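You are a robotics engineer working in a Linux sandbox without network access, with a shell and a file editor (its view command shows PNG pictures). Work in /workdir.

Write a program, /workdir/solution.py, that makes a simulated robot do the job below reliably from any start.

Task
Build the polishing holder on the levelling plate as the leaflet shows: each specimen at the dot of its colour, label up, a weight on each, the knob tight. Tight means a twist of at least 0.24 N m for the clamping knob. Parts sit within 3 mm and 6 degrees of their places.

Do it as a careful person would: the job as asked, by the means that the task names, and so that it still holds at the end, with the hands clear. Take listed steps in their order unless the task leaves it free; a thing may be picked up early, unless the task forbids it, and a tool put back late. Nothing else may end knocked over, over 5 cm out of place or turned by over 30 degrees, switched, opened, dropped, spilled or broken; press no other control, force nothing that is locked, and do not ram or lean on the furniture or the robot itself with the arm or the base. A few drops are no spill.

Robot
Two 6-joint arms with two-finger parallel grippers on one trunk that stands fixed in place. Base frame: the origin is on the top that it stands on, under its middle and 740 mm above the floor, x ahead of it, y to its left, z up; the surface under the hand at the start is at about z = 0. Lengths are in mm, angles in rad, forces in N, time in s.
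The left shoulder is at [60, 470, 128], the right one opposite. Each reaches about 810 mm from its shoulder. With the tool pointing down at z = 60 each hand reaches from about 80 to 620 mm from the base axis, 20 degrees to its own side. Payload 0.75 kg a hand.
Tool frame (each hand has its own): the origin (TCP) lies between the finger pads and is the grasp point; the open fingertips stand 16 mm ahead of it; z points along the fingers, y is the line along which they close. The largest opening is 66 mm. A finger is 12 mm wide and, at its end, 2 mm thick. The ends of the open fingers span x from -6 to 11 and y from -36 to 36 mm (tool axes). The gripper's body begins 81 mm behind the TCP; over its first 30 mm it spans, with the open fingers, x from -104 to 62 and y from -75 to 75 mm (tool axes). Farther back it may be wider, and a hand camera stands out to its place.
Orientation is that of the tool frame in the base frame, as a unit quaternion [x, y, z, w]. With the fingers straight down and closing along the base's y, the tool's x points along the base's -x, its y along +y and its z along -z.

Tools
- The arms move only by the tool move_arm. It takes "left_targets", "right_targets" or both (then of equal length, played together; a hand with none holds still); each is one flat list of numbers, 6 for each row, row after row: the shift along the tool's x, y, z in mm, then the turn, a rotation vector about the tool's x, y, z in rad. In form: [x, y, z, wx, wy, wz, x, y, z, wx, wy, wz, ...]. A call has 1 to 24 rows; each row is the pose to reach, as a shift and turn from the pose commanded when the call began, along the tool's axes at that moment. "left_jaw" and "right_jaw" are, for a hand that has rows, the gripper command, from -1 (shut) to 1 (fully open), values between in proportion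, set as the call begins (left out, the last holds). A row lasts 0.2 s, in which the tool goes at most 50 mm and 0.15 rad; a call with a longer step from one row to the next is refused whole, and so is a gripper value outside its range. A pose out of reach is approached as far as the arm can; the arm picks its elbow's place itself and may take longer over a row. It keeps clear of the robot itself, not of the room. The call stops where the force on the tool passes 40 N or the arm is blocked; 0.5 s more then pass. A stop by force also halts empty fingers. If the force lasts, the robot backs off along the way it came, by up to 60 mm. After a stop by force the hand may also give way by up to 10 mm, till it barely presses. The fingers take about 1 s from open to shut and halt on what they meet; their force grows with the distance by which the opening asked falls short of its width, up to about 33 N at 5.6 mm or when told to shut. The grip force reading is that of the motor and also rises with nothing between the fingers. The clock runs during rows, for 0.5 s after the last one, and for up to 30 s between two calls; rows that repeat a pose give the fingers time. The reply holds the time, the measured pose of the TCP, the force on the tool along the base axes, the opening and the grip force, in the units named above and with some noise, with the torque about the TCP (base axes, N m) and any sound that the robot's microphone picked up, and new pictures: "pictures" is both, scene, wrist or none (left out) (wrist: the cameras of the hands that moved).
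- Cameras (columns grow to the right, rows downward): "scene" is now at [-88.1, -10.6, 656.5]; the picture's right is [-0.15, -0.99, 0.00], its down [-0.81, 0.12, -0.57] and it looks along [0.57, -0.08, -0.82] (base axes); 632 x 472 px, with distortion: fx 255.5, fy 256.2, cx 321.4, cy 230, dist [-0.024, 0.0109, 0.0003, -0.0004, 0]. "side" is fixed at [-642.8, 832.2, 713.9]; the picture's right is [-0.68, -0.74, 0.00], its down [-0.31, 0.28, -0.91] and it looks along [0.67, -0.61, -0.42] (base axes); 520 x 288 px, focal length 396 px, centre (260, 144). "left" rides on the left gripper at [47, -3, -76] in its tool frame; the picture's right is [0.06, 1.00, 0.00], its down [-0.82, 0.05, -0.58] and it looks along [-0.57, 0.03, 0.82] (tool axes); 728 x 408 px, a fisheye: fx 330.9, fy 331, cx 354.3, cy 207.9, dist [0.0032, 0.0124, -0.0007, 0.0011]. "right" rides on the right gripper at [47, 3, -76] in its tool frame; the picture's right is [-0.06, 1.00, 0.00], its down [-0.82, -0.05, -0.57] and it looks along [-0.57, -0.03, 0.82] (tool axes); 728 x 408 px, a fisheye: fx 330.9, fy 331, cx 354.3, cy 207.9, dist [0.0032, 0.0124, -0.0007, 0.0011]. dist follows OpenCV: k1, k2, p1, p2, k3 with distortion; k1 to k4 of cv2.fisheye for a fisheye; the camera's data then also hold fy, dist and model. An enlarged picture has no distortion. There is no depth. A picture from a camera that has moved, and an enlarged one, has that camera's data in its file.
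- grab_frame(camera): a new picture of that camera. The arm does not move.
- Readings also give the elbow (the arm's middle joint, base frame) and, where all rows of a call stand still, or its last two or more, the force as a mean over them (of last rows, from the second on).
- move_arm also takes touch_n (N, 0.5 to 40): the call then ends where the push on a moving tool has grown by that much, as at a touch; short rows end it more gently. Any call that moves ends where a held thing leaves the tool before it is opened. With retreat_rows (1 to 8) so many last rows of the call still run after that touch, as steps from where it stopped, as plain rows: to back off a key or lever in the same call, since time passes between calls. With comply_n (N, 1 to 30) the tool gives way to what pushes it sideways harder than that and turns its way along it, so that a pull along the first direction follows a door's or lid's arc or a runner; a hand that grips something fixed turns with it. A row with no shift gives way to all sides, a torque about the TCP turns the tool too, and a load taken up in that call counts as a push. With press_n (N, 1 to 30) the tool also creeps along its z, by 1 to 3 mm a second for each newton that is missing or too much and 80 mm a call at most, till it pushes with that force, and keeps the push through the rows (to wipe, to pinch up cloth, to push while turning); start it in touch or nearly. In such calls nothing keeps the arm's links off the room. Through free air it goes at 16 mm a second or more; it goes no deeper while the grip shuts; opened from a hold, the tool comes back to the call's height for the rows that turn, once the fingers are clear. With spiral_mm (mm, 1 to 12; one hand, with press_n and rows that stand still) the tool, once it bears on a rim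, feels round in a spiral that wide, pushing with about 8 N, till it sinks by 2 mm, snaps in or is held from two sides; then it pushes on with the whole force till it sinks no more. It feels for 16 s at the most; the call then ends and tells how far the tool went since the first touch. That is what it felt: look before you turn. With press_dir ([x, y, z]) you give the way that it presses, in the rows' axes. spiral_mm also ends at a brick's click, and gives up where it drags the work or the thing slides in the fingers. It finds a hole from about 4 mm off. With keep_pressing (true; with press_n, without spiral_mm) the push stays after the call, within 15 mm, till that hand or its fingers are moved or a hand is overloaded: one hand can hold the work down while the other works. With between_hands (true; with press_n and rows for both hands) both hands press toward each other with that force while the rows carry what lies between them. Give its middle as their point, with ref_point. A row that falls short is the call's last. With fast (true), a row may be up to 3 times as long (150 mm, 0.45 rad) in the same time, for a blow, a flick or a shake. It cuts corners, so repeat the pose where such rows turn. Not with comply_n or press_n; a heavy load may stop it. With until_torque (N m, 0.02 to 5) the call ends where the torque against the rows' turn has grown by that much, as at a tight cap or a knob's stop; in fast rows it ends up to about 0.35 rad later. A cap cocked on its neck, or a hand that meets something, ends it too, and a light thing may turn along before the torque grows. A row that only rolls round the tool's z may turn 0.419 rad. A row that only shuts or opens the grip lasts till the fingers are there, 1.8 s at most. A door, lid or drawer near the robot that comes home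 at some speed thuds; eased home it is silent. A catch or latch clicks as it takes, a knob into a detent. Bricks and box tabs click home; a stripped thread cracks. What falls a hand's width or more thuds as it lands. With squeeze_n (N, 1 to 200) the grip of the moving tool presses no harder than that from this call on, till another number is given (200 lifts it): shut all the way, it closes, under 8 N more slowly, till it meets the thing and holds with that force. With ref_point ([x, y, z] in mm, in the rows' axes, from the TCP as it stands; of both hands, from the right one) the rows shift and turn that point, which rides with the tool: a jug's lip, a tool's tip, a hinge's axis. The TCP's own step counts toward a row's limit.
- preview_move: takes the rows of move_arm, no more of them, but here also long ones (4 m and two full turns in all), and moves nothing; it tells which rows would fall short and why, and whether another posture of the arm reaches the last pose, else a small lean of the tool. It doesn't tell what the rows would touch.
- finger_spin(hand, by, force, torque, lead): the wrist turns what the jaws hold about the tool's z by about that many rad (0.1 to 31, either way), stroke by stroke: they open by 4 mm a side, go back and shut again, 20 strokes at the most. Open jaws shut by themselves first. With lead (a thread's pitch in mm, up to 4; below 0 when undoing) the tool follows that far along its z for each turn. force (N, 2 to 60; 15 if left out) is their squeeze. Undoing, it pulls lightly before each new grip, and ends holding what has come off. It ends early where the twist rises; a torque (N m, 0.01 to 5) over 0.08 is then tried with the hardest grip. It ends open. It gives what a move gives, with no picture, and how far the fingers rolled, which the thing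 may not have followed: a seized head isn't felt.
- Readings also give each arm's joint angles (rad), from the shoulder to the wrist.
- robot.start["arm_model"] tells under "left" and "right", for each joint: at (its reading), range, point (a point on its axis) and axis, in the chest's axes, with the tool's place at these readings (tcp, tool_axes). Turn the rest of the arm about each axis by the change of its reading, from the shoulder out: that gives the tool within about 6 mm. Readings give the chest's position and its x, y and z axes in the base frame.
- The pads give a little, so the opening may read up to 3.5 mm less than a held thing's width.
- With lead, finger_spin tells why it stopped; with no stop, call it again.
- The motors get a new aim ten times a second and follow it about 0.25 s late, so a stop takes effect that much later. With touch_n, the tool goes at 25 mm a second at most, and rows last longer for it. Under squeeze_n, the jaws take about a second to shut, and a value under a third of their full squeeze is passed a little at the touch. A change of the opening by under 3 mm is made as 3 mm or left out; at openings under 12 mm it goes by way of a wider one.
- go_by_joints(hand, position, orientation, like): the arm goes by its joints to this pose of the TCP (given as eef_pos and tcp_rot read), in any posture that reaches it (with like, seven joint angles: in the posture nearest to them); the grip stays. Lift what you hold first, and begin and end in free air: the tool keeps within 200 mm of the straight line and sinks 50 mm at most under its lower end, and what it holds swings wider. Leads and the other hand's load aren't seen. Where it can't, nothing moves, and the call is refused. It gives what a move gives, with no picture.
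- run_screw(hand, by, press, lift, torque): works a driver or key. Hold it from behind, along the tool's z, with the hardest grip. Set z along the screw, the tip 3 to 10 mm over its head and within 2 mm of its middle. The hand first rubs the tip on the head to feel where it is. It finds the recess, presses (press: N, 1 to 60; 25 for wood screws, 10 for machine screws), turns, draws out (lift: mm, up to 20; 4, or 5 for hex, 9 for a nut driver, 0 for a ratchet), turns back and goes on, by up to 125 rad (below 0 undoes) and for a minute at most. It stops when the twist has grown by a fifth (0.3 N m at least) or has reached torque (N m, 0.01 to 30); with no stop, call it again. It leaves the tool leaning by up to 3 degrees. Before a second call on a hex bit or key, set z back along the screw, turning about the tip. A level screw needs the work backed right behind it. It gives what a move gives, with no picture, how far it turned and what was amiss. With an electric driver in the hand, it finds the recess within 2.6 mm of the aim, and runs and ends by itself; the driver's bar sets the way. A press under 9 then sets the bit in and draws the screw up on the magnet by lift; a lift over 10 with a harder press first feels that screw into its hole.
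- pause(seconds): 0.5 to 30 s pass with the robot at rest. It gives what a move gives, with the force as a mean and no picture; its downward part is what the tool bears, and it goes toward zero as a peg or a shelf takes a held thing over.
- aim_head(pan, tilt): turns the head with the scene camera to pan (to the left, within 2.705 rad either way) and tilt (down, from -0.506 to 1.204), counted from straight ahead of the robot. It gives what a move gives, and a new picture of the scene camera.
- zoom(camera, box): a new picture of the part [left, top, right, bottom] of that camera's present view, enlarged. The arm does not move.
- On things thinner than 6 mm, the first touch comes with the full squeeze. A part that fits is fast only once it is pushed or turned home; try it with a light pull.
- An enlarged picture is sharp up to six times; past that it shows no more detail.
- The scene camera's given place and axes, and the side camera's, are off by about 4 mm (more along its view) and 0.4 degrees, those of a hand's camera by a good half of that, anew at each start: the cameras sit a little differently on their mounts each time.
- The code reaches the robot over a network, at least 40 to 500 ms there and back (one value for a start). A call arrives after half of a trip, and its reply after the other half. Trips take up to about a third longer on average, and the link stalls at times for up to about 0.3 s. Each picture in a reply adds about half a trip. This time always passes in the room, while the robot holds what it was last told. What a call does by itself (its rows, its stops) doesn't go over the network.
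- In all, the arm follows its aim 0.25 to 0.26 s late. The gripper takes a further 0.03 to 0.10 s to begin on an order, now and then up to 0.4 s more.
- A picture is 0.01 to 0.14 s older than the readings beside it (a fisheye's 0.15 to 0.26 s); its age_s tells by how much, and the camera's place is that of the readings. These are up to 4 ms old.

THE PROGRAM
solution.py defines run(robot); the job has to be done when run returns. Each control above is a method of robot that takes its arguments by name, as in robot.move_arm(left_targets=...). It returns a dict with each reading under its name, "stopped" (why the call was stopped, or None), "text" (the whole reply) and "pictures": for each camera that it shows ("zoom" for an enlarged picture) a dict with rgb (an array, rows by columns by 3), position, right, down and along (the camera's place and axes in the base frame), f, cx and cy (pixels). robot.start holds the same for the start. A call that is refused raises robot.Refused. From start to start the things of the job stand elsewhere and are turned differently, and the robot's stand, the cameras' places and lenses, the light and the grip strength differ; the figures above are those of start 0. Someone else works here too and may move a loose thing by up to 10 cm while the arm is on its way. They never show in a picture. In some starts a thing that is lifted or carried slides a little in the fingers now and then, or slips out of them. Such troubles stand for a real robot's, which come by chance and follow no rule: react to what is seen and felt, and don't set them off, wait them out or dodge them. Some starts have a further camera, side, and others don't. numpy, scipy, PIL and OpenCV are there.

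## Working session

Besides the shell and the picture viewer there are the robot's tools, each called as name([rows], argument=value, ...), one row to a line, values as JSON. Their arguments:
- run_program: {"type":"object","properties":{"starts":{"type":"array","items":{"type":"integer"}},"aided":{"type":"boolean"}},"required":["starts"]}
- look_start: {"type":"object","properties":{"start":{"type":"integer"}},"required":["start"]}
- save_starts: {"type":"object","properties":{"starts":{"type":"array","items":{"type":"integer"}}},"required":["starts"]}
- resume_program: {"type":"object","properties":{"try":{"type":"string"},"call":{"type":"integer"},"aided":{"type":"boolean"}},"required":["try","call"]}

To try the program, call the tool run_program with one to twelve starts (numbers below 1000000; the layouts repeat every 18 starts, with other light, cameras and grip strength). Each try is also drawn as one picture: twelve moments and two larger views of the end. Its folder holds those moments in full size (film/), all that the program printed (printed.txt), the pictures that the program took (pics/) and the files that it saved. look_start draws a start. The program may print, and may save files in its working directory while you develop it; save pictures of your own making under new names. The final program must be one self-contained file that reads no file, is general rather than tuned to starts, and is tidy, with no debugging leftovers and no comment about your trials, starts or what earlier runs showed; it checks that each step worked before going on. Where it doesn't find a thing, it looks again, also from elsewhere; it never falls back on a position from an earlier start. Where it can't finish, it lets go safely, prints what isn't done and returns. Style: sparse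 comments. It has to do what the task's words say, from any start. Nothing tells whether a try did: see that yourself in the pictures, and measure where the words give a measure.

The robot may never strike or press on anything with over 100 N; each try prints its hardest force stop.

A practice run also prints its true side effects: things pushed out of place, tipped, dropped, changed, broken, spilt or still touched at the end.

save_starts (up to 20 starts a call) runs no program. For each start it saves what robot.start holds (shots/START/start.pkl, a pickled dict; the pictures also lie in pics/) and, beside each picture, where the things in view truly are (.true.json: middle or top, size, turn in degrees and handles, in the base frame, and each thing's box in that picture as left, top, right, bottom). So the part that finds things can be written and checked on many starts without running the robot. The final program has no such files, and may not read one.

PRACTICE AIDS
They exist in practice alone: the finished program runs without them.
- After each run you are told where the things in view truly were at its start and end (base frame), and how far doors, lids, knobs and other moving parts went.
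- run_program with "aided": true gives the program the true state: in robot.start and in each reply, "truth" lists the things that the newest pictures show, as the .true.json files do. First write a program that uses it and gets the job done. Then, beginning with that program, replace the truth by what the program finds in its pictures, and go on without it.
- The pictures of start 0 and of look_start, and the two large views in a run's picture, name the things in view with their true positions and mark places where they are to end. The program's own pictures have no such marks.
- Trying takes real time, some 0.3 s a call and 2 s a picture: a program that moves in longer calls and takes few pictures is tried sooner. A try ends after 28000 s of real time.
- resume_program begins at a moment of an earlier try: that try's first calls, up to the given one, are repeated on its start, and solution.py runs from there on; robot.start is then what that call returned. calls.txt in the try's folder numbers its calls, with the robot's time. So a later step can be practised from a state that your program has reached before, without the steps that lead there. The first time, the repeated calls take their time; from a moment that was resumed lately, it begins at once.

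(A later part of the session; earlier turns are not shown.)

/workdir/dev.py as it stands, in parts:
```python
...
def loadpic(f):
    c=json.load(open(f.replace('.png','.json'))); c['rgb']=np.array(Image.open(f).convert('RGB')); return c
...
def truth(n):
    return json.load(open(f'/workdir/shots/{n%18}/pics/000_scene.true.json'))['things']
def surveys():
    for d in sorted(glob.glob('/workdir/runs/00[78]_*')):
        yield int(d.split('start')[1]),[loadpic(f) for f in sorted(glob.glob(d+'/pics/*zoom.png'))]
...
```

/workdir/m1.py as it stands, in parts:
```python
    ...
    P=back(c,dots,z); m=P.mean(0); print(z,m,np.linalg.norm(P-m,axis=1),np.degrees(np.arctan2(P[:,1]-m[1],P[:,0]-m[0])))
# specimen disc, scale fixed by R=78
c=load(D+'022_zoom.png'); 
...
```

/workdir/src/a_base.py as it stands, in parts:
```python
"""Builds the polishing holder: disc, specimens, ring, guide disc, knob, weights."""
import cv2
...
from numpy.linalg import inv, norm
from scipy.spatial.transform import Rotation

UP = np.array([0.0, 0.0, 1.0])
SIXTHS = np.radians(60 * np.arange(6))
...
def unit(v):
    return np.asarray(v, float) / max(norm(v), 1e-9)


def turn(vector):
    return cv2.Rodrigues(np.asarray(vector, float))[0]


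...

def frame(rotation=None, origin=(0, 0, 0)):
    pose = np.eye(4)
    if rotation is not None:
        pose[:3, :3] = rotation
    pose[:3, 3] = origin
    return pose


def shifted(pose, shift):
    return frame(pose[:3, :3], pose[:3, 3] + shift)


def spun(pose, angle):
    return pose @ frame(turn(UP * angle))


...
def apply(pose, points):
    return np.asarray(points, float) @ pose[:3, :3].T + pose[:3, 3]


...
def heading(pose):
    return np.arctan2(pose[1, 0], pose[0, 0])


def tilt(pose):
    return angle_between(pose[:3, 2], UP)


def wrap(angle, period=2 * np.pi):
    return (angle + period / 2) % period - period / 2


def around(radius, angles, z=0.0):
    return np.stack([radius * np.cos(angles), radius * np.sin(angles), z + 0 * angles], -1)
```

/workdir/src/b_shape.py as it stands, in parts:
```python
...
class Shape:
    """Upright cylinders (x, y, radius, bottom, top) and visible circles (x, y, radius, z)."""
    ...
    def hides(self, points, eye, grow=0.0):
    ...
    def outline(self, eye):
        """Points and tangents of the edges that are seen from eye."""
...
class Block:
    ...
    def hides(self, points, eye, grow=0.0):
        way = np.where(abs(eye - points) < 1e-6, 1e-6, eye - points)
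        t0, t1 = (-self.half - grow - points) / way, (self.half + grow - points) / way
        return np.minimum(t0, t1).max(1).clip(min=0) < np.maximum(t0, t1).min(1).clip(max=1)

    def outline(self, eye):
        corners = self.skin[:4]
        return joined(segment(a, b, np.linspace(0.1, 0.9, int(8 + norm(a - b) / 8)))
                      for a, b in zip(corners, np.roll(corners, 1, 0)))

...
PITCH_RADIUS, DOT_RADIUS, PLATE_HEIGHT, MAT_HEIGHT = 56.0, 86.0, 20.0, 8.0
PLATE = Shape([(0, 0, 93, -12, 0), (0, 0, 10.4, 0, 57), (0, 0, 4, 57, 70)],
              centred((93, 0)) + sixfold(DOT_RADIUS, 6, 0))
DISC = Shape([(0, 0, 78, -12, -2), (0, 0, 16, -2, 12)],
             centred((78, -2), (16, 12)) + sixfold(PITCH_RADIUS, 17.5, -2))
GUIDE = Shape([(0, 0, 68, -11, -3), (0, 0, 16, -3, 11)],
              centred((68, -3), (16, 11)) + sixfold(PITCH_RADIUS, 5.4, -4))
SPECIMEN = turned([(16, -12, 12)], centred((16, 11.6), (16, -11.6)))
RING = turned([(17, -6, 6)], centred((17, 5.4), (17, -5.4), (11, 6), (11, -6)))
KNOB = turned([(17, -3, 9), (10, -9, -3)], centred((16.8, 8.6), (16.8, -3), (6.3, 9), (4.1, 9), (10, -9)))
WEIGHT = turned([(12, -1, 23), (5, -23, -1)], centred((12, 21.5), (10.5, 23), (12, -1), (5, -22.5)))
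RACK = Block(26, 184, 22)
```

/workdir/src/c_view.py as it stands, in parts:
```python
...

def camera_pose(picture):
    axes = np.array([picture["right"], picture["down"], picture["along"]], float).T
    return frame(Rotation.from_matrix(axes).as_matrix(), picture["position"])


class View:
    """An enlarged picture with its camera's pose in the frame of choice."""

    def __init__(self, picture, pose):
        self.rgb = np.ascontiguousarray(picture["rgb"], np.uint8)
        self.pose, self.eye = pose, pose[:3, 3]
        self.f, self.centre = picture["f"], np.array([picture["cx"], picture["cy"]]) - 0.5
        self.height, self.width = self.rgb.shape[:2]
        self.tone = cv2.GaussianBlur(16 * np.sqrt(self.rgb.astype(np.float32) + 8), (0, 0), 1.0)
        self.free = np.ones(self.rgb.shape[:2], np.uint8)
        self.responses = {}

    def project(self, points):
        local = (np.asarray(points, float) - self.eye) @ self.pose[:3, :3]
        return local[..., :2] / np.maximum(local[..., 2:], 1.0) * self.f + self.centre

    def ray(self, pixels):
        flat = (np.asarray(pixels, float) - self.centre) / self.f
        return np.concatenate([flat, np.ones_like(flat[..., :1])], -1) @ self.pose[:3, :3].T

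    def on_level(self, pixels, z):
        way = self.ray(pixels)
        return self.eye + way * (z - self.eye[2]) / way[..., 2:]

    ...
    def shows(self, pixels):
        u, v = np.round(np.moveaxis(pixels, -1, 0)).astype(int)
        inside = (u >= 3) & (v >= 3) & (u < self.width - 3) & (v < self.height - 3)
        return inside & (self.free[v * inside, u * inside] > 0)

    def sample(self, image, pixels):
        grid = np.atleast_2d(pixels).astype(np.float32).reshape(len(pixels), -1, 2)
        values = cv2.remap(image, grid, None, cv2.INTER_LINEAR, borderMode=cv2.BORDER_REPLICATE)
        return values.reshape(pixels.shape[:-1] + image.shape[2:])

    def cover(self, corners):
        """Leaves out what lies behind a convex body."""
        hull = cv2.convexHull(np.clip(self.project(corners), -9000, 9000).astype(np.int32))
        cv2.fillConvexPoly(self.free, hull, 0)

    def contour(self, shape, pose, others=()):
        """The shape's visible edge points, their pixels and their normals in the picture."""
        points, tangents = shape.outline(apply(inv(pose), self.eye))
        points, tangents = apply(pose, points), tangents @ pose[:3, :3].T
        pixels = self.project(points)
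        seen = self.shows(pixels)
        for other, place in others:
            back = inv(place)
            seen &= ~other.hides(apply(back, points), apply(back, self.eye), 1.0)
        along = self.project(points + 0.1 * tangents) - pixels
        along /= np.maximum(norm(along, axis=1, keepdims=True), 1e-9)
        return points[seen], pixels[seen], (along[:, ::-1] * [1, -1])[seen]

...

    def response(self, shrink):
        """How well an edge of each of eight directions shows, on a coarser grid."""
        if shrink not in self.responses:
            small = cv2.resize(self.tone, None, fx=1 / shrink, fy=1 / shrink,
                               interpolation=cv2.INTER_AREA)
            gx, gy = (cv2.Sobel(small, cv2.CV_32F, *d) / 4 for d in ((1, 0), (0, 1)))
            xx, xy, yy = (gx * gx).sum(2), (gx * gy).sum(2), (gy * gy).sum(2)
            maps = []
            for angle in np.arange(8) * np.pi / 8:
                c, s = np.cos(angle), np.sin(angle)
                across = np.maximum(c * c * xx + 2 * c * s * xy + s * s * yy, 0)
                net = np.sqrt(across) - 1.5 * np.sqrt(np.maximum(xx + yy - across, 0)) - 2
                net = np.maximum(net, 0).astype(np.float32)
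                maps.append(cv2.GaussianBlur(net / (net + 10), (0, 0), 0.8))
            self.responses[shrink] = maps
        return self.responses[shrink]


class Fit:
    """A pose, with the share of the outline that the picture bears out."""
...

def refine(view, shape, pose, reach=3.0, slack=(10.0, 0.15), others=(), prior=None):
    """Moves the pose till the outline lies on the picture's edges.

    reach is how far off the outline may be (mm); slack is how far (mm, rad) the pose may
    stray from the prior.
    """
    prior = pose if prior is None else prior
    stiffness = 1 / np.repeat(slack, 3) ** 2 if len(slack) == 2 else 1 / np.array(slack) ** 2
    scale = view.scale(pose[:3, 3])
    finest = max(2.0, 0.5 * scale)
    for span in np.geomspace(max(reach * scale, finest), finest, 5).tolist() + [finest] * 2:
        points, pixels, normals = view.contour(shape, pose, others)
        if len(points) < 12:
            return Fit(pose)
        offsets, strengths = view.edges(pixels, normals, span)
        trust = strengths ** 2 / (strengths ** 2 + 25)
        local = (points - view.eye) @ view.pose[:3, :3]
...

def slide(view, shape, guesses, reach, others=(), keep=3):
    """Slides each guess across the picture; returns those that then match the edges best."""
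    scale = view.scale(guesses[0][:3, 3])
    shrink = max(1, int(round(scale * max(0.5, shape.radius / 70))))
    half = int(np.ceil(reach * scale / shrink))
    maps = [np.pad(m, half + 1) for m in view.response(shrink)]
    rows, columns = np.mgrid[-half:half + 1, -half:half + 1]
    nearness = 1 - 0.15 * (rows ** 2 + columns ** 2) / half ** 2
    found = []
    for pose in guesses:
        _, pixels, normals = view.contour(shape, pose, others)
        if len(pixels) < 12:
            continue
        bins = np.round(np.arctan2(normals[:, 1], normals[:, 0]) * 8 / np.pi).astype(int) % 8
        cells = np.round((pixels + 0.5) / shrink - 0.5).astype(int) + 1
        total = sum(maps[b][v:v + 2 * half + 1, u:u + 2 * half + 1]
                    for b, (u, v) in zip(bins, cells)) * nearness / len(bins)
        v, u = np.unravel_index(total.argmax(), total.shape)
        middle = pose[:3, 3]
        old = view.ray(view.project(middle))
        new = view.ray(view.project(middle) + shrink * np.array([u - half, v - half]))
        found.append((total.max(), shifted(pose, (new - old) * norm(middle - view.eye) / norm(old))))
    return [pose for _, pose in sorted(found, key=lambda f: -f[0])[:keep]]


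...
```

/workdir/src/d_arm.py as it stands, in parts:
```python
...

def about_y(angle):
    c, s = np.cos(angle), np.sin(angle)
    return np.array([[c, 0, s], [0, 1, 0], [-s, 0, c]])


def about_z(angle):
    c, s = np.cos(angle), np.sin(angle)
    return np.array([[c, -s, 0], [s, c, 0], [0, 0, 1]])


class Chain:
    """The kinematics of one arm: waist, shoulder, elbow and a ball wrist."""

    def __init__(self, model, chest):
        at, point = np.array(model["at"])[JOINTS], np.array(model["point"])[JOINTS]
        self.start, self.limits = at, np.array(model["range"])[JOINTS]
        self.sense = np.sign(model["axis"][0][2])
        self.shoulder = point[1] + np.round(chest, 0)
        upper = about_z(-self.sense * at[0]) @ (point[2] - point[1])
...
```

```bash
cd /workdir && sed -i 's/(6.3, 9), (4.1, 9)/(6.4, 9), (4.1, 9)/; s/(11, 6), (11, -6)/(10.9, 6), (10.9, -6)/' src/b_shape.py && python3 - <<'EOF'
s=open('src/c_view.py').read()
s=s.replace('''def camera_pose(picture):''','''# Ranges of hue, saturation and value, once the mat has been brought to MAT_COLOUR.
MAT_COLOUR = np.array([178.0, 205.0, 176.0])
COLOURS = {
    "red": ((340, 11), (0.45, 1), (0.12, 9)), "orange": ((11, 33), (0.4, 1), (0.15, 9)),
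    "yellow": ((35, 78), (0.48, 1), (0.12, 9)), "tan": ((20, 68), (0.15, 0.48), (0.25, 9)),
    "green": ((110, 168), (0.42, 1), (0.12, 9)), "blue": ((212, 250), (0.55, 1), (0.15, 9)),
    "black": ((0, 360), (0, 0.6), (0, 0.3)), "white": ((0, 360), (0, 0.1), (0.42, 9)),
    "grey": ((185, 250), (0.1, 0.3), (0.25, 0.68)), "mat": ((85, 145), (0.09, 0.25), (0.45, 9)),
}


def camera_pose(picture):''')
s=s.replace('''    def __init__(self, picture, pose):
''','''    def __init__(self, picture, pose, gain=1.0):
''').replace('''        self.responses = {}
''','''        self.gain, self.responses, self.masks = gain, {}, {}
''')
s=s.replace('''    def contour(self, shape''','''    def typical(self, points):
        """The median colour at those of the points that are in view."""
        pixels = self.project(points)
        pixels = pixels[self.shows(pixels)]
        return np.median(self.sample(self.rgb, pixels), 0) + 1.0 if len(pixels) else np.ones(3)

    def mask(self, colour):
        if colour not in self.masks:
            even = cv2.blur(self.rgb, (3, 3)) * self.gain / 255
            hue, saturation, value = cv2.split(cv2.cvtColor(even.astype(np.float32), cv2.COLOR_RGB2HSV))
            (h0, h1), (s0, s1), (v0, v1) = COLOURS[colour]
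            inside = (hue >= h0) & (hue <= h1) if h0 < h1 else (hue >= h0) | (hue <= h1)
            inside &= (saturation >= s0) & (saturation <= s1) & (value >= v0) & (value <= v1)
            self.masks[colour] = inside.astype(np.uint8)
        return self.masks[colour]

    def patches(self, colour, stroke):
        """The outlines of the patches of a colour, largest first, without thin strokes."""
        pen = np.ones((max(int(stroke), 2),) * 2, np.uint8)
        mask = cv2.morphologyEx(self.mask(colour) & self.free, cv2.MORPH_OPEN, pen)
        outlines = cv2.findContours(mask, cv2.RETR_EXTERNAL, cv2.CHAIN_APPROX_NONE)[0]
        return sorted(outlines, key=cv2.contourArea, reverse=True)

    def fill(self, shape, pose, colour):
        """The share of the shape that shows the colour."""
        pixels = self.project(apply(pose, shape.flesh))
        pixels = pixels[self.shows(pixels)]
        return self.sample(self.mask(colour), pixels).mean() if len(pixels) > 5 else 0.0

    def contour(self, shape''')
a=s.index('def slide(')
s=s[:a]+'''def slide(view, shape, guesses, reach, others=(), colour=None, keep=3):
    """Slides each guess across the picture; returns those that then match it best."""
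    scale = view.scale(guesses[0][:3, 3])
    shrink = max(1, int(round(scale * max(0.7, shape.radius / 70))))
    half = int(np.ceil(reach * scale / shrink))
    layers = view.response(shrink) + ([view.shrunk(view.mask(colour), shrink)] if colour else [])
    layers = [np.pad(layer, half + 1) for layer in layers]
    rows, columns = np.mgrid[-half:half + 1, -half:half + 1]
    nearness = 1 - 0.15 * (rows ** 2 + columns ** 2) / half ** 2

    def average(which, pixels):
        cells = np.round((pixels + 0.5) / shrink - 0.5).astype(int) + 1
        return sum(layers[k][v:v + 2 * half + 1, u:u + 2 * half + 1]
                   for k, (u, v) in zip(which, cells)) / max(len(cells), 1)

    found = []
    for pose in guesses:
        _, pixels, normals = view.contour(shape, pose, others)
        if len(pixels) < 12:
            continue
        directions = np.round(np.arctan2(normals[:, 1], normals[:, 0]) * 8 / np.pi).astype(int) % 8
        total = average(directions, pixels) * nearness
        if colour:
            flesh = view.project(apply(pose, shape.flesh[::2]))
            total = total * (0.1 + average([8] * len(flesh), flesh[view.shows(flesh)]))
        v, u = np.unravel_index(total.argmax(), total.shape)
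        middle = pose[:3, 3]
        old = view.ray(view.project(middle))
        new = view.ray(view.project(middle) + shrink * np.array([u - half, v - half]))
        found.append((total.max(), shifted(pose, (new - old) * norm(middle - view.eye) / norm(old))))
    return [pose for _, pose in sorted(found, key=lambda f: -f[0])[:keep]]


def match(view, shape, guesses, reach, slack, others=(), colour=None):
    """The best fit near any of the guesses."""
    fits = [refine(view, shape, guess, max(2.0, shape.radius / 25), slack, others)
            for guess in slide(view, shape, guesses, reach, others, colour, 3 + len(guesses) // 12)]
    for fit in fits if colour else ():
        fit.support *= min(1.0, 0.15 + view.fill(shape, fit.pose, colour))
    return max(fits, key=lambda fit: fit.support, default=Fit(guesses[0]))


def locate(view, shape, pose, reach, slack=(10.0, 0.15), others=(), colour=None, spins=(0.0,)):
    """Finds a shape that is within about reach (mm) of the given pose."""
    way = unit(pose[:3, 3] - view.eye)
    stride = norm(pose[:3, 3] - view.eye) * max(0.02, 0.7 / shape.radius)
    count = int(min(reach, 1.5 * slack[0]) / stride + 0.5)
    guesses = [shifted(spun(pose, spin), way * stride * k)
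               for k in range(-count, count + 1) for spin in spins]
    return match(view, shape, guesses, reach, slack, others, colour)


'''
s=s.replace('''    def response(self, shrink):''','''    def shrunk(self, image, shrink):
        padded = np.pad(image.astype(np.float32), [(0, shrink)] * 2 + [(0, 0)] * (image.ndim - 2), "edge")
        return cv2.resize(padded, None, fx=1 / shrink, fy=1 / shrink, interpolation=cv2.INTER_AREA)

    def response(self, shrink):''').replace('''            small = cv2.resize(self.tone, None, fx=1 / shrink, fy=1 / shrink,
                               interpolation=cv2.INTER_AREA)
''','''            small = self.shrunk(self.tone, shrink)
''')
s=s.replace('''def refine(view, shape, pose, reach=3.0, slack=(10.0, 0.15), others=(), prior=None):''','''def refine(view, shape, pose, reach=3.0, slack=(10.0, 0.15), others=()):''').replace('''stray from the prior.
    """
    prior = pose if prior is None else prior
    stiffness = 1 / np.repeat(slack, 3) ** 2 if len(slack) == 2 else 1 / np.array(slack) ** 2
''','''stray from the given one.
    """
    prior, stiffness = pose, 1 / np.repeat(slack, 3) ** 2
''')
open('src/c_view.py','w').write(s)
EOF
cat > src/e_bench.py <<'EOF'
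# ---------------------------------------------------------------- the bench

class Kind:
    """What the parts of one sort have in common.

    width is where the fingers take it; pinch is how far up its axis, from its top side and from
    its under side; seat is the height of its middle over the plate when built in; entry is how
    far over the seat it meets what guides it; hover is how far over it it can move sideways.
    """

    def __init__(self, name, shape, colour, width, pinch, seat, entry, hover):
        self.name, self.shape, self.colour, self.width, self.pinch = name, shape, colour, width, pinch
        self.seat, self.entry, self.hover = seat, entry, hover
        self.wide = shape.radius > 50
        if self.wide:
            self.spins = SIXTHS
            self.stances = [about_z(spin) for spin in SIXTHS / 6]
        else:
            self.spins = np.radians(np.arange(0, 360, 15))
            self.stances = [about_z(2 * np.pi * k / count) @ about_y(np.radians(lean))
                            for lean, count in ((0, 1), (25, 8), (90, 14), (155, 8), (180, 1))
                            for k in range(count)]


SPECIMEN_DISC = Kind("specimen disc", DISC, "white", 32, (7, 7), 12, 57, 85)
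SPACER_RING = Kind("spacer ring", RING, "orange", 34, (3, -3), 30, 33, 60)
GUIDE_DISC = Kind("guide disc", GUIDE, "tan", 32, (6, 6), 47, 21, 50)
CLAMPING_KNOB = Kind("clamping knob", KNOB, "black", 34, (1, 1), 67, 12, 30)
LOAD_WEIGHT = Kind("load weight", WEIGHT, "yellow", 24, (12, 6), 47, 20, 62)
SPECIMENS = [Kind(colour + " specimen", SPECIMEN, colour, 32, (7.5, -5), 12, 10, 40)
             for colour in ("green", "black", "yellow", "red", "blue", "white")]
DOT_COLOURS = {"green": (60, 165, 95), "black": (45, 48, 52), "yellow": (215, 195, 50),
               "red": (185, 60, 58), "blue": (55, 90, 200), "white": (220, 225, 225)}
SEEN = 0.33


class Part:
    def __init__(self, kind):
        self.kind = kind
        self.pose = None
        self.seat = None


def levelled(pose):
    """The same round thing, with its y axis level."""
    x, y, _ = pose[:3, 2]
    return frame(about_z(np.arctan2(y, x)) @ about_y(tilt(pose)), pose[:3, 3])


def clearance(points, margins, obstacles):
    """The least room between some balls and some posed shapes."""
    least = np.inf
    for shape, pose in obstacles:
        local = (points - pose[:3, 3]) @ pose[:3, :3]
        if (norm(local, axis=1) - margins).min() < shape.size + 30:
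            least = min(least, (shape.distance(local) - margins).min())
    return least


class Bench:
    """Where things are. A built-in part has a seat, its pose on the plate."""

    TABLE = Block(820, 1280, 100), frame(None, (325, 0, -50))
    ROBOT = [(Shape([(0, 0, 56, 0, 48), (0, 0, 44, 0, 110)]), frame()),
             (Shape([(0, 0, 32, 0, 600)]), frame(about_y(-0.33), (0, 0, 90)))] + [
             (Shape([(0, 0, 116, 0, 20), (0, 0, 75, 0, 150)]), frame(None, (60, y, 0)))
             for y in (470, -470)]

    def __init__(self):
        kinds = [SPECIMEN_DISC, *SPECIMENS, SPACER_RING, GUIDE_DISC, CLAMPING_KNOB] + [LOAD_WEIGHT] * 6
        self.parts = [Part(kind) for kind in kinds]
        self.plate = self.mat = None
        self.racks, self.leaflet, self.dots = [], [], {}

    def loose(self):
        return [part for part in self.parts if part.seat is None]

    def place_of(self, part):
        return part.pose if part.seat is None else self.plate @ part.seat

    def things(self, *but):
        """The plate and the parts, as posed shapes."""
        return [(PLATE, self.plate)] + [(part.kind.shape, self.place_of(part)) for part in self.parts
                                        if part not in but and self.place_of(part) is not None]

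    def obstacles(self, *but):
        return [self.TABLE, self.mat] + self.ROBOT + self.racks + self.leaflet + self.things(*but)

    def gap_under(self, shape, pose):
        """How far the shape could sink onto the table, the mat or the plate."""
        points = apply(pose, shape.skin)
        ground = np.zeros(len(points))
        for (base, place), top in ((self.mat, MAT_HEIGHT), ((PLATE, self.plate), self.plate[2, 3])):
            under = np.c_[points[:, :2], np.full(len(points), top - 3)]
            ground[base.distance(apply(inv(place), under)) < 0] = top
        return (points[:, 2] - ground).min()

    def rested(self, view, shape, pose):
        """Moves the pose along the line of sight till the shape rests on something."""
        way = pose[:3, 3] - view.eye
        for _ in range(2):
            pose = shifted(pose, -way / min(way[2], -0.2 * norm(way)) * self.gap_under(shape, pose))
        return pose

    def read_dots(self, view):
        colours = np.array([view.typical(apply(self.plate, around(3, SIXTHS) + dot)) * view.gain
                            for dot in around(DOT_RADIUS, SIXTHS)])
        wanted = np.array(list(DOT_COLOURS.values()))
        misfit = norm(np.log(wanted[:, None]) - np.log(colours), axis=2)
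        self.dots = dict(zip(DOT_COLOURS, SIXTHS[linear_sum_assignment(misfit)[1]]))

    def find_fixtures(self, view):
        """The mat, the racks on it and the leaflet behind it."""
        stroke = 4 * view.scale(self.plate[:3, 3])
        edge = np.vstack([patch[:, 0] for patch in view.patches("mat", stroke)
                          if cv2.contourArea(patch) > 80 * stroke ** 2])
        edge = view.on_level(edge, MAT_HEIGHT)[:, :2].astype(np.float32)
        middle, sides, degrees = cv2.minAreaRect(edge[norm(edge - self.plate[:2, 3], axis=1) < 480])
        self.mat = Block(*sides, 2 * MAT_HEIGHT), frame(about_z(np.radians(degrees)), (*middle, 0))
        for patch in view.patches("white", 1)[:3]:
            foot = view.on_level(patch[:, 0], 0)
            front = foot[foot[:, 0] < foot[:, 0].min() + 25]
            if np.ptp(front[:, 1]) > 200 and front[:, 0].min() > self.plate[0, 3]:
                pose = frame(about_y(0.47), (np.median(front[:, 0]) - 8, front[:, 1].mean(), 0))
                board = Block(30, np.ptp(front[:, 1]) + 30, 700), pose @ frame(None, (15, 0, 0))
                self.leaflet.append(board)
        guesses = [self.mat[1] @ frame(about_z(spin), (0, 0, MAT_HEIGHT + RACK.half[2]))
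                   for spin in (0, np.pi / 2)]
        for _ in range(2):
            fit = match(view, RACK, guesses, max(sides) / 2, (3, 0.03), colour="grey")
            if fit.support > 0.25:
                self.racks.append((RACK, shifted(fit.pose, UP * (guesses[0] - fit.pose)[2, 3])))
                view.erase("grey", apply(fit.pose, RACK.skin))

    def detect(self, view, kinds):
        """The loose parts of these kinds that the view shows, as (kind, fit)."""
        built = [(part.kind.shape, self.place_of(part)) for part in self.parts
                 if part.seat is not None and not part.kind.wide]
        stroke = 2.5 * view.f / view.eye[2]
        found = []
        for colour in dict.fromkeys(kind.colour for kind in kinds):
            patches = cv2.drawContours(np.zeros_like(view.free), view.patches(colour, stroke), -1, 1, -1)
            for shape, pose in built:
                view.blank(patches, apply(pose, shape.skin))
            for _ in range(14):
                _, depth, _, pixel = cv2.minMaxLoc(cv2.distanceTransform(patches, cv2.DIST_L2, 5))
                if depth < 2 * stroke:
                    break
                spot = view.on_level(pixel, 20)
                radius = depth / view.scale(spot)
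                fits = [(kind, self.identify(view, kind, spot)) for kind in kinds
                        if kind.colour == colour and 0.35 < radius / kind.shape.radius < 2.1
                        and self.open_table(view, spot)]
                kind, fit = max(fits, key=lambda pair: pair[1].support, default=(None, Fit(None)))
                if fit.support > SEEN:
                    found.append((kind, fit))
                    view.blank(patches, apply(fit.pose, kind.shape.skin))
                if fits:
                    cv2.circle(patches, pixel, int(depth) + 2, 0, -1)
                else:
                    cv2.floodFill(patches, None, pixel, 0)
        return found

    def open_table(self, view, spot):
        """Whether the spot is on the table, and not behind the robot or the leaflet."""
        if view.eye[2] < spot[2] or (spot - view.eye) @ view.pose[:3, 2] < 0:
            return False
        shape, pose = self.TABLE
        return (abs(apply(inv(pose), spot)[:2]) < shape.half[:2]).all() and not any(
            shape.hides(apply(inv(pose), [spot]), apply(inv(pose), view.eye), -8)[0]
            for shape, pose in self.ROBOT + self.leaflet)

    def identify(self, view, kind, spot):
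        shape = kind.shape
        bulk = UP * shape.solids[0, 3:].mean()
        guesses = [self.rested(view, shape, frame(stance, spot - stance @ bulk))
                   for stance in kind.stances]
        fit = match(view, shape, guesses, 0.5 * shape.radius + 6, (8, 0.25), self.racks, kind.colour)
        if fit.count < 0.6 * len(shape.outline(apply(inv(fit.pose), view.eye))[0]):
            fit.support = 0.0
        return self.righted(view, kind, fit)

    def righted(self, view, kind, fit):
        """Tells a part's top from its bottom where its outline does not."""
        if kind.wide:
            return fit
        over = fit.pose @ frame(about_y(np.pi))
        if kind is SPACER_RING and fit.pose[2, 2] < 0:
            fit.pose = over
        if kind in SPECIMENS:
            near, far = (fit.pose, over) if apply(inv(fit.pose), view.eye)[2] > 0 else (over, fit.pose)
            fit.pose = near if view.labelled(near) else far
        fit.pose = levelled(fit.pose)
        return fit

    def take_stock(self, sightings):
        """Gives each loose part the best sighting of its kind that is still free."""
        taken = []
        for part in self.loose():
            part.pose = None
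        for kind, fit in sorted(sightings, key=lambda pair: -pair[1].support):
            waiting = [part for part in self.loose() if part.kind is kind and part.pose is None]
            if waiting and all(norm(fit.pose[:3, 3] - spot) > 17 for spot in taken):
                waiting[0].pose = fit.pose
                taken.append(fit.pose[:3, 3])

    def revise(self, sightings):
        """Moves loose parts to the nearest sightings of their kind; returns those parts."""
        pairs = sorted(((norm(fit.pose[:3, 3] - part.pose[:3, 3]), part, fit)
                        for kind, fit in sightings for part in self.loose()
                        if part.kind is kind and part.pose is not None), key=lambda pair: pair[0])
        moved, used = [], []
        for distance, part, fit in pairs:
            if part not in moved and fit not in used and distance < (20 if fit.support < 0.5 else 130):
                part.pose = fit.pose
                moved.append(part)
                used.append(fit)
        return moved


EOF
python3 - <<'EOF'
s=open('/workdir/src/c_view.py').read()
s=s.replace('''    def cover(self, corners):
        """Leaves out what lies behind a convex body."""
        hull = cv2.convexHull(np.clip(self.project(corners), -9000, 9000).astype(np.int32))
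        cv2.fillConvexPoly(self.free, hull, 0)
''','''    def blank(self, mask, corners):
        """Clears a mask where a convex body shows."""
        hull = cv2.convexHull(np.clip(self.project(corners), -9000, 9000).astype(np.int32))
        cv2.fillConvexPoly(mask, hull, 0)

    def labelled(self, pose):
        """Whether a specimen's upper face has print on it."""
        grid = np.mgrid[-7:7.1:0.7, -7:7.1:0.7, 12:13].reshape(3, -1).T
        values = np.log(self.sample(self.rgb, self.project(apply(pose, grid))) + 15.0)
        return np.ptp(np.percentile(values, [5, 95], axis=0), axis=0).max() > 0.35
''')
open('/workdir/src/c_view.py','w').write(s)
s=open('/workdir/src/e_bench.py').read()
s=s.replace('view.erase("grey", apply(fit.pose, RACK.skin))','view.blank(view.mask("grey"), apply(fit.pose, RACK.skin))')
open('/workdir/src/e_bench.py','w').write(s)
s=open('/workdir/src/a_base.py').read()
s=s.replace('from scipy.spatial','from scipy.optimize import linear_sum_assignment\nfrom scipy.spatial')
s=s.replace('def frame(rotation','''def about_y(angle):
    c, s = np.cos(angle), np.sin(angle)
    return np.array([[c, 0, s], [0, 1, 0], [-s, 0, c]])


def about_z(angle):
    c, s = np.cos(angle), np.sin(angle)
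    return np.array([[c, -s, 0], [s, c, 0], [0, 0, 1]])


def frame(rotation''').replace('pose @ frame(turn(UP * angle))','pose @ frame(about_z(angle))')
open('/workdir/src/a_base.py','w').write(s)
s=open('/workdir/src/d_arm.py').read()
a=s.index('def about_y'); b=s.index('class Chain')
open('/workdir/src/d_arm.py','w').write(s[:a]+s[b:])
EOF
cat > t2.py <<'EOF'
from dev import *
import time
def one(arg):
    n,pics=arg; out=[]
    d=glob.glob(f'runs/00[78]_start{n}')[0]; c=loadpic(sorted(glob.glob(d+'/pics/*scene.png'))[-1])
    K=np.array([[c['f'],0,c['cx']-.5],[0,c['fy'],c['cy']-.5],[0,0,1]]); K2=K.copy(); K2[1,1]=c['f']
    c['rgb']=cv2.undistort(c['rgb'],K,np.array(c['dist']),None,K2)
    t0=time.time(); b=Bench()
    v=View(pics[1],camera_pose(pics[1])); fit=locate(v,PLATE,frame(None,(270,-30,20)),120,spins=SIXTHS/6)
    way=fit.pose[:3,3]-v.eye; mid=fit.pose[:3,3]+way*(20-fit.pose[2,3])/way[2]
    b.plate=frame(about_z(heading(fit.pose)),mid); fix=b.plate@inv(fit.pose)
    v=View(pics[1],fix@camera_pose(pics[1])); gain=MAT_COLOUR/v.typical(apply(b.plate,around(108,np.arange(60)/9.55,-12))); v.gain=gain
    b.read_dots(v)
    o=View(c,fix@camera_pose(c),gain); b.find_fixtures(o)
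    out.append(f'{n} tilt {np.degrees(tilt(fit.pose)):.2f} plate {mid.round()} dots {[int(np.degrees(wrap(a+heading(b.plate)))) for a in b.dots.values()]} mat {b.mat[1][:2,3].round()} {b.mat[0].half[:2].round()} racks {[r[1][:2,3].round().tolist() for r in b.racks]} leaf {[(l[1][:2,3].round().tolist(),l[0].half[1].round()) for l in b.leaflet]}')
    S=[]
    for p in pics:
        v=View(p,fix@camera_pose(p),gain)
        for kind,f in b.detect(v,list(dict.fromkeys(q.kind for q in b.parts))):
            f.pose=b.rested(v,kind.shape,f.pose); S.append((kind,f))
    b.take_stock(S); T=truth(n); worst=0; low=1
    for p in b.parts:
        if p.pose is None: out.append('   MISSING '+p.kind.name); continue
        t=min((t for t in T if t['name']==p.kind.name),key=lambda t:norm(t['centre']-p.pose[:3,3]))
        e=p.pose[:3,3]-t['centre']; sup=max(f.support for k,f in S if f.pose is p.pose); low=min(low,sup)
        if norm(e)>9 or abs(np.degrees(tilt(p.pose))-t['tilt'])>9 or sup<.45: out.append(f"   {p.kind.name} {t['centre']} e {e.round()} tilt {np.degrees(tilt(p.pose)):.0f}/{t['tilt']} sup {sup:.2f}")
    false=[(k.name,round(f.support,2),f.pose[:3,3].round().tolist()) for k,f in S if min(norm(t['centre']-f.pose[:3,3]) for t in T if t['name']==k.name)>15]
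    out.append(f'   {time.time()-t0:.1f}s low {low:.2f} false {false}')
    return '\n'.join(out)
if __name__=='__main__':
    from multiprocessing import Pool
    cv2.setNumThreads(1)
    with Pool(4) as P: print('\n'.join(P.map(one,list(surveys()))))
EOF
nproc; OMP_NUM_THREADS=1 python3 t2.py
```

```text
2
28 tilt 0.37 plate [ 268. -106.   20.] dots [-90, -150, 29, 89, 149, -30] mat [ 317. -107.] [377. 156.] racks [[361.0, -322.0], [317.0, -338.0]] leaf [([524.0, -126.0], np.float64(228.0))]
   load weight [280.0, -293.0, 20.0] e [-4.  5.  1.] tilt 92/90 sup 0.37
   23.2s low 0.37 false []
31 tilt 0.61 plate [265.  -9.  20.] dots [-90, -150, 29, 149, -30, 89] mat [316.  -9.] [377. 158.] racks [[359.0, -232.0], [316.0, -240.0]] leaf [([530.0, -20.0], np.float64(229.0))]
   load weight [314.0, -352.0, 31.0] e [-4.  1.  1.] tilt 12/0 sup 0.59
   load weight [512.0, -314.0, 12.0] e [-11.   4.   2.] tilt 96/90 sup 0.37
   MISSING load weight
   MISSING load weight
   23.4s low 0.37 false [('clamping knob', np.float64(0.34), [303.0, -240.0, 21.0]), ('clamping knob', np.float64(0.34), [308.0, -173.0, 20.0]), ('black specimen', np.float64(0.35), [307.0, -241.0, 24.0])]
33 tilt 0.36 plate [268. -14.  20.] dots [-90, -150, 29, 149, -30, 89] mat [321. -16.] [375. 158.] racks [[362.0, -237.0], [318.0, -249.0]] leaf [([504.0, 1.0], np.float64(226.0))]
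   load weight [472.0, -137.0, 20.0] e [-23. -10.  10.] tilt 31/90 sup 0.35
   MISSING load weight
   23.0s low 0.35 false [('load weight', 0.34, [449.0, -147.0, 30.0]), ('load weight', 0.35, [449.0, -147.0, 30.0])]
34 tilt 0.62 plate [269. -11.  20.] dots [-89, -149, 30, 150, -29, 90] mat [318. -12.] [157. 376.] racks [[364.0, -231.0], [320.0, -245.0]] leaf [([518.0, -6.0], np.float64(229.0))]
   MISSING load weight
   MISSING load weight
   29.1s low 0.60 false [('white specimen', np.float64(0.36), [218.0, 180.0, 26.0]), ('black specimen', np.float64(0.44), [312.0, -242.0, 25.0]), ('black specimen', np.float64(0.5), [313.0, -172.0, 24.0]), ('clamping knob', np.float64(0.33), [162.0, 201.0, 17.0]), ('clamping knob', np.float64(0.34), [162.0, 201.0, 17.0])]
18 tilt 0.41 plate [ 262. -111.   20.] dots [-90, -150, 29, 89, 149, -30] mat [ 311. -116.] [374. 155.] racks [[355.0, -331.0], [312.0, -342.0]] leaf [([516.0, -164.0], np.float64(227.0))]
   white specimen [258.0, -270.0, 20.0] e [-10.   1.   1.] tilt 5/0 sup 0.82
   guide disc [476.0, 194.0, 19.0] e [-9. -4.  0.] tilt 0/0 sup 0.86
   MISSING load weight
   22.9s low 0.66 false []
19 tilt 0.23 plate [ 276. -107.   20.] dots [-89, -149, 30, 150, -29, 90] mat [ 325. -108.] [375. 156.] racks [[369.0, -322.0], [325.0, -338.0]] leaf [([525.0, -114.0], np.float64(224.0))]
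   MISSING load weight
   MISSING load weight
   MISSING load weight
   21.1s low 0.62 false []
20 tilt 0.61 plate [266. -15.  20.] dots [-90, -150, 29, 149, -30, 89] mat [315. -17.] [377. 154.] racks [[359.0, -244.0], [-1.0, 21.0]] leaf [([511.0, -37.0], np.float64(226.0))]
   load weight [320.0, -240.0, 32.0] e [ 11. -13.  -0.] tilt 176/0 sup 0.70
   load weight [320.0, -310.0, 32.0] e [  8. -14.  -0.] tilt 175/0 sup 0.69
   load weight [320.0, -170.0, 32.0] e [  9. -10.  -0.] tilt 176/0 sup 0.66
   25.7s low 0.60 false [('load weight', np.float64(0.69), [328.0, -324.0, 32.0]), ('load weight', 0.7, [331.0, -253.0, 32.0])]
21 tilt 0.59 plate [270. -60.  20.] dots [-89, -149, 30, 90, 150, -29] mat [320. -63.] [157. 376.] racks [[363.0, -273.0], [-17.0, 18.0]] leaf [([523.0, -61.0], np.float64(227.0))]
   guide disc [494.0, 270.0, 18.0] e [-12.  -4.   2.] tilt 2/6 sup 0.46
   load weight [320.0, -290.0, 32.0] e [ 17. -11.  -0.] tilt 176/0 sup 0.76
   load weight [320.0, -220.0, 32.0] e [14. -7. -0.] tilt 176/0 sup 0.75
   24.6s low 0.46 false [('load weight', np.float64(0.52), [335.0, -300.0, 32.0]), ('load weight', 0.76, [337.0, -301.0, 32.0]), ('load weight', 0.75, [334.0, -227.0, 32.0])]
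23 tilt 0.53 plate [275. -10.  20.] dots [-89, -149, 30, 150, -29, 90] mat [324. -11.] [375. 155.] racks [[369.0, -239.0], [325.0, -252.0]] leaf [([523.0, -12.0], np.float64(221.0))]
   load weight [330.0, -358.0, 31.0] e [ 12.  -3. -11.] tilt 89/0 sup 0.59
   load weight [408.0, -192.0, 31.0] e [ 9. -0.  0.] tilt 16/0 sup 0.56
   MISSING load weight
   16.4s low 0.56 false [('load weight', 0.59, [342.0, -361.0, 20.0]), ('black specimen', np.float64(0.33), [320.0, -166.0, 25.0]), ('black specimen', np.float64(0.54), [274.0, 369.0, 26.0])]
24 tilt 0.64 plate [267. -10.  20.] dots [-89, -149, 30, 150, -29, 90] mat [317. -11.] [156. 374.] racks [[362.0, -231.0], [318.0, -242.0]] leaf [([512.0, -28.0], np.float64(207.0))]
   load weight [407.0, -342.0, 31.0] e [1. 1. 1.] tilt 14/0 sup 0.57
   MISSING load weight
   17.6s low 0.56 false []
25 tilt 0.56 plate [271.  41.  20.] dots [-89, -149, 30, 150, -29, 90] mat [321.  34.] [378. 156.] racks [[364.0, -181.0], [-15.0, 30.0]] leaf [([523.0, 15.0], np.float64(227.0))]
   load weight [320.0, -190.0, 32.0] e [18. -7. -0.] tilt 177/0 sup 0.76
   load weight [320.0, -120.0, 32.0] e [16. -4. -0.] tilt 175/0 sup 0.70
   17.4s low 0.59 false [('load weight', 0.7, [336.0, -124.0, 32.0]), ('load weight', 0.76, [338.0, -197.0, 32.0])]
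```

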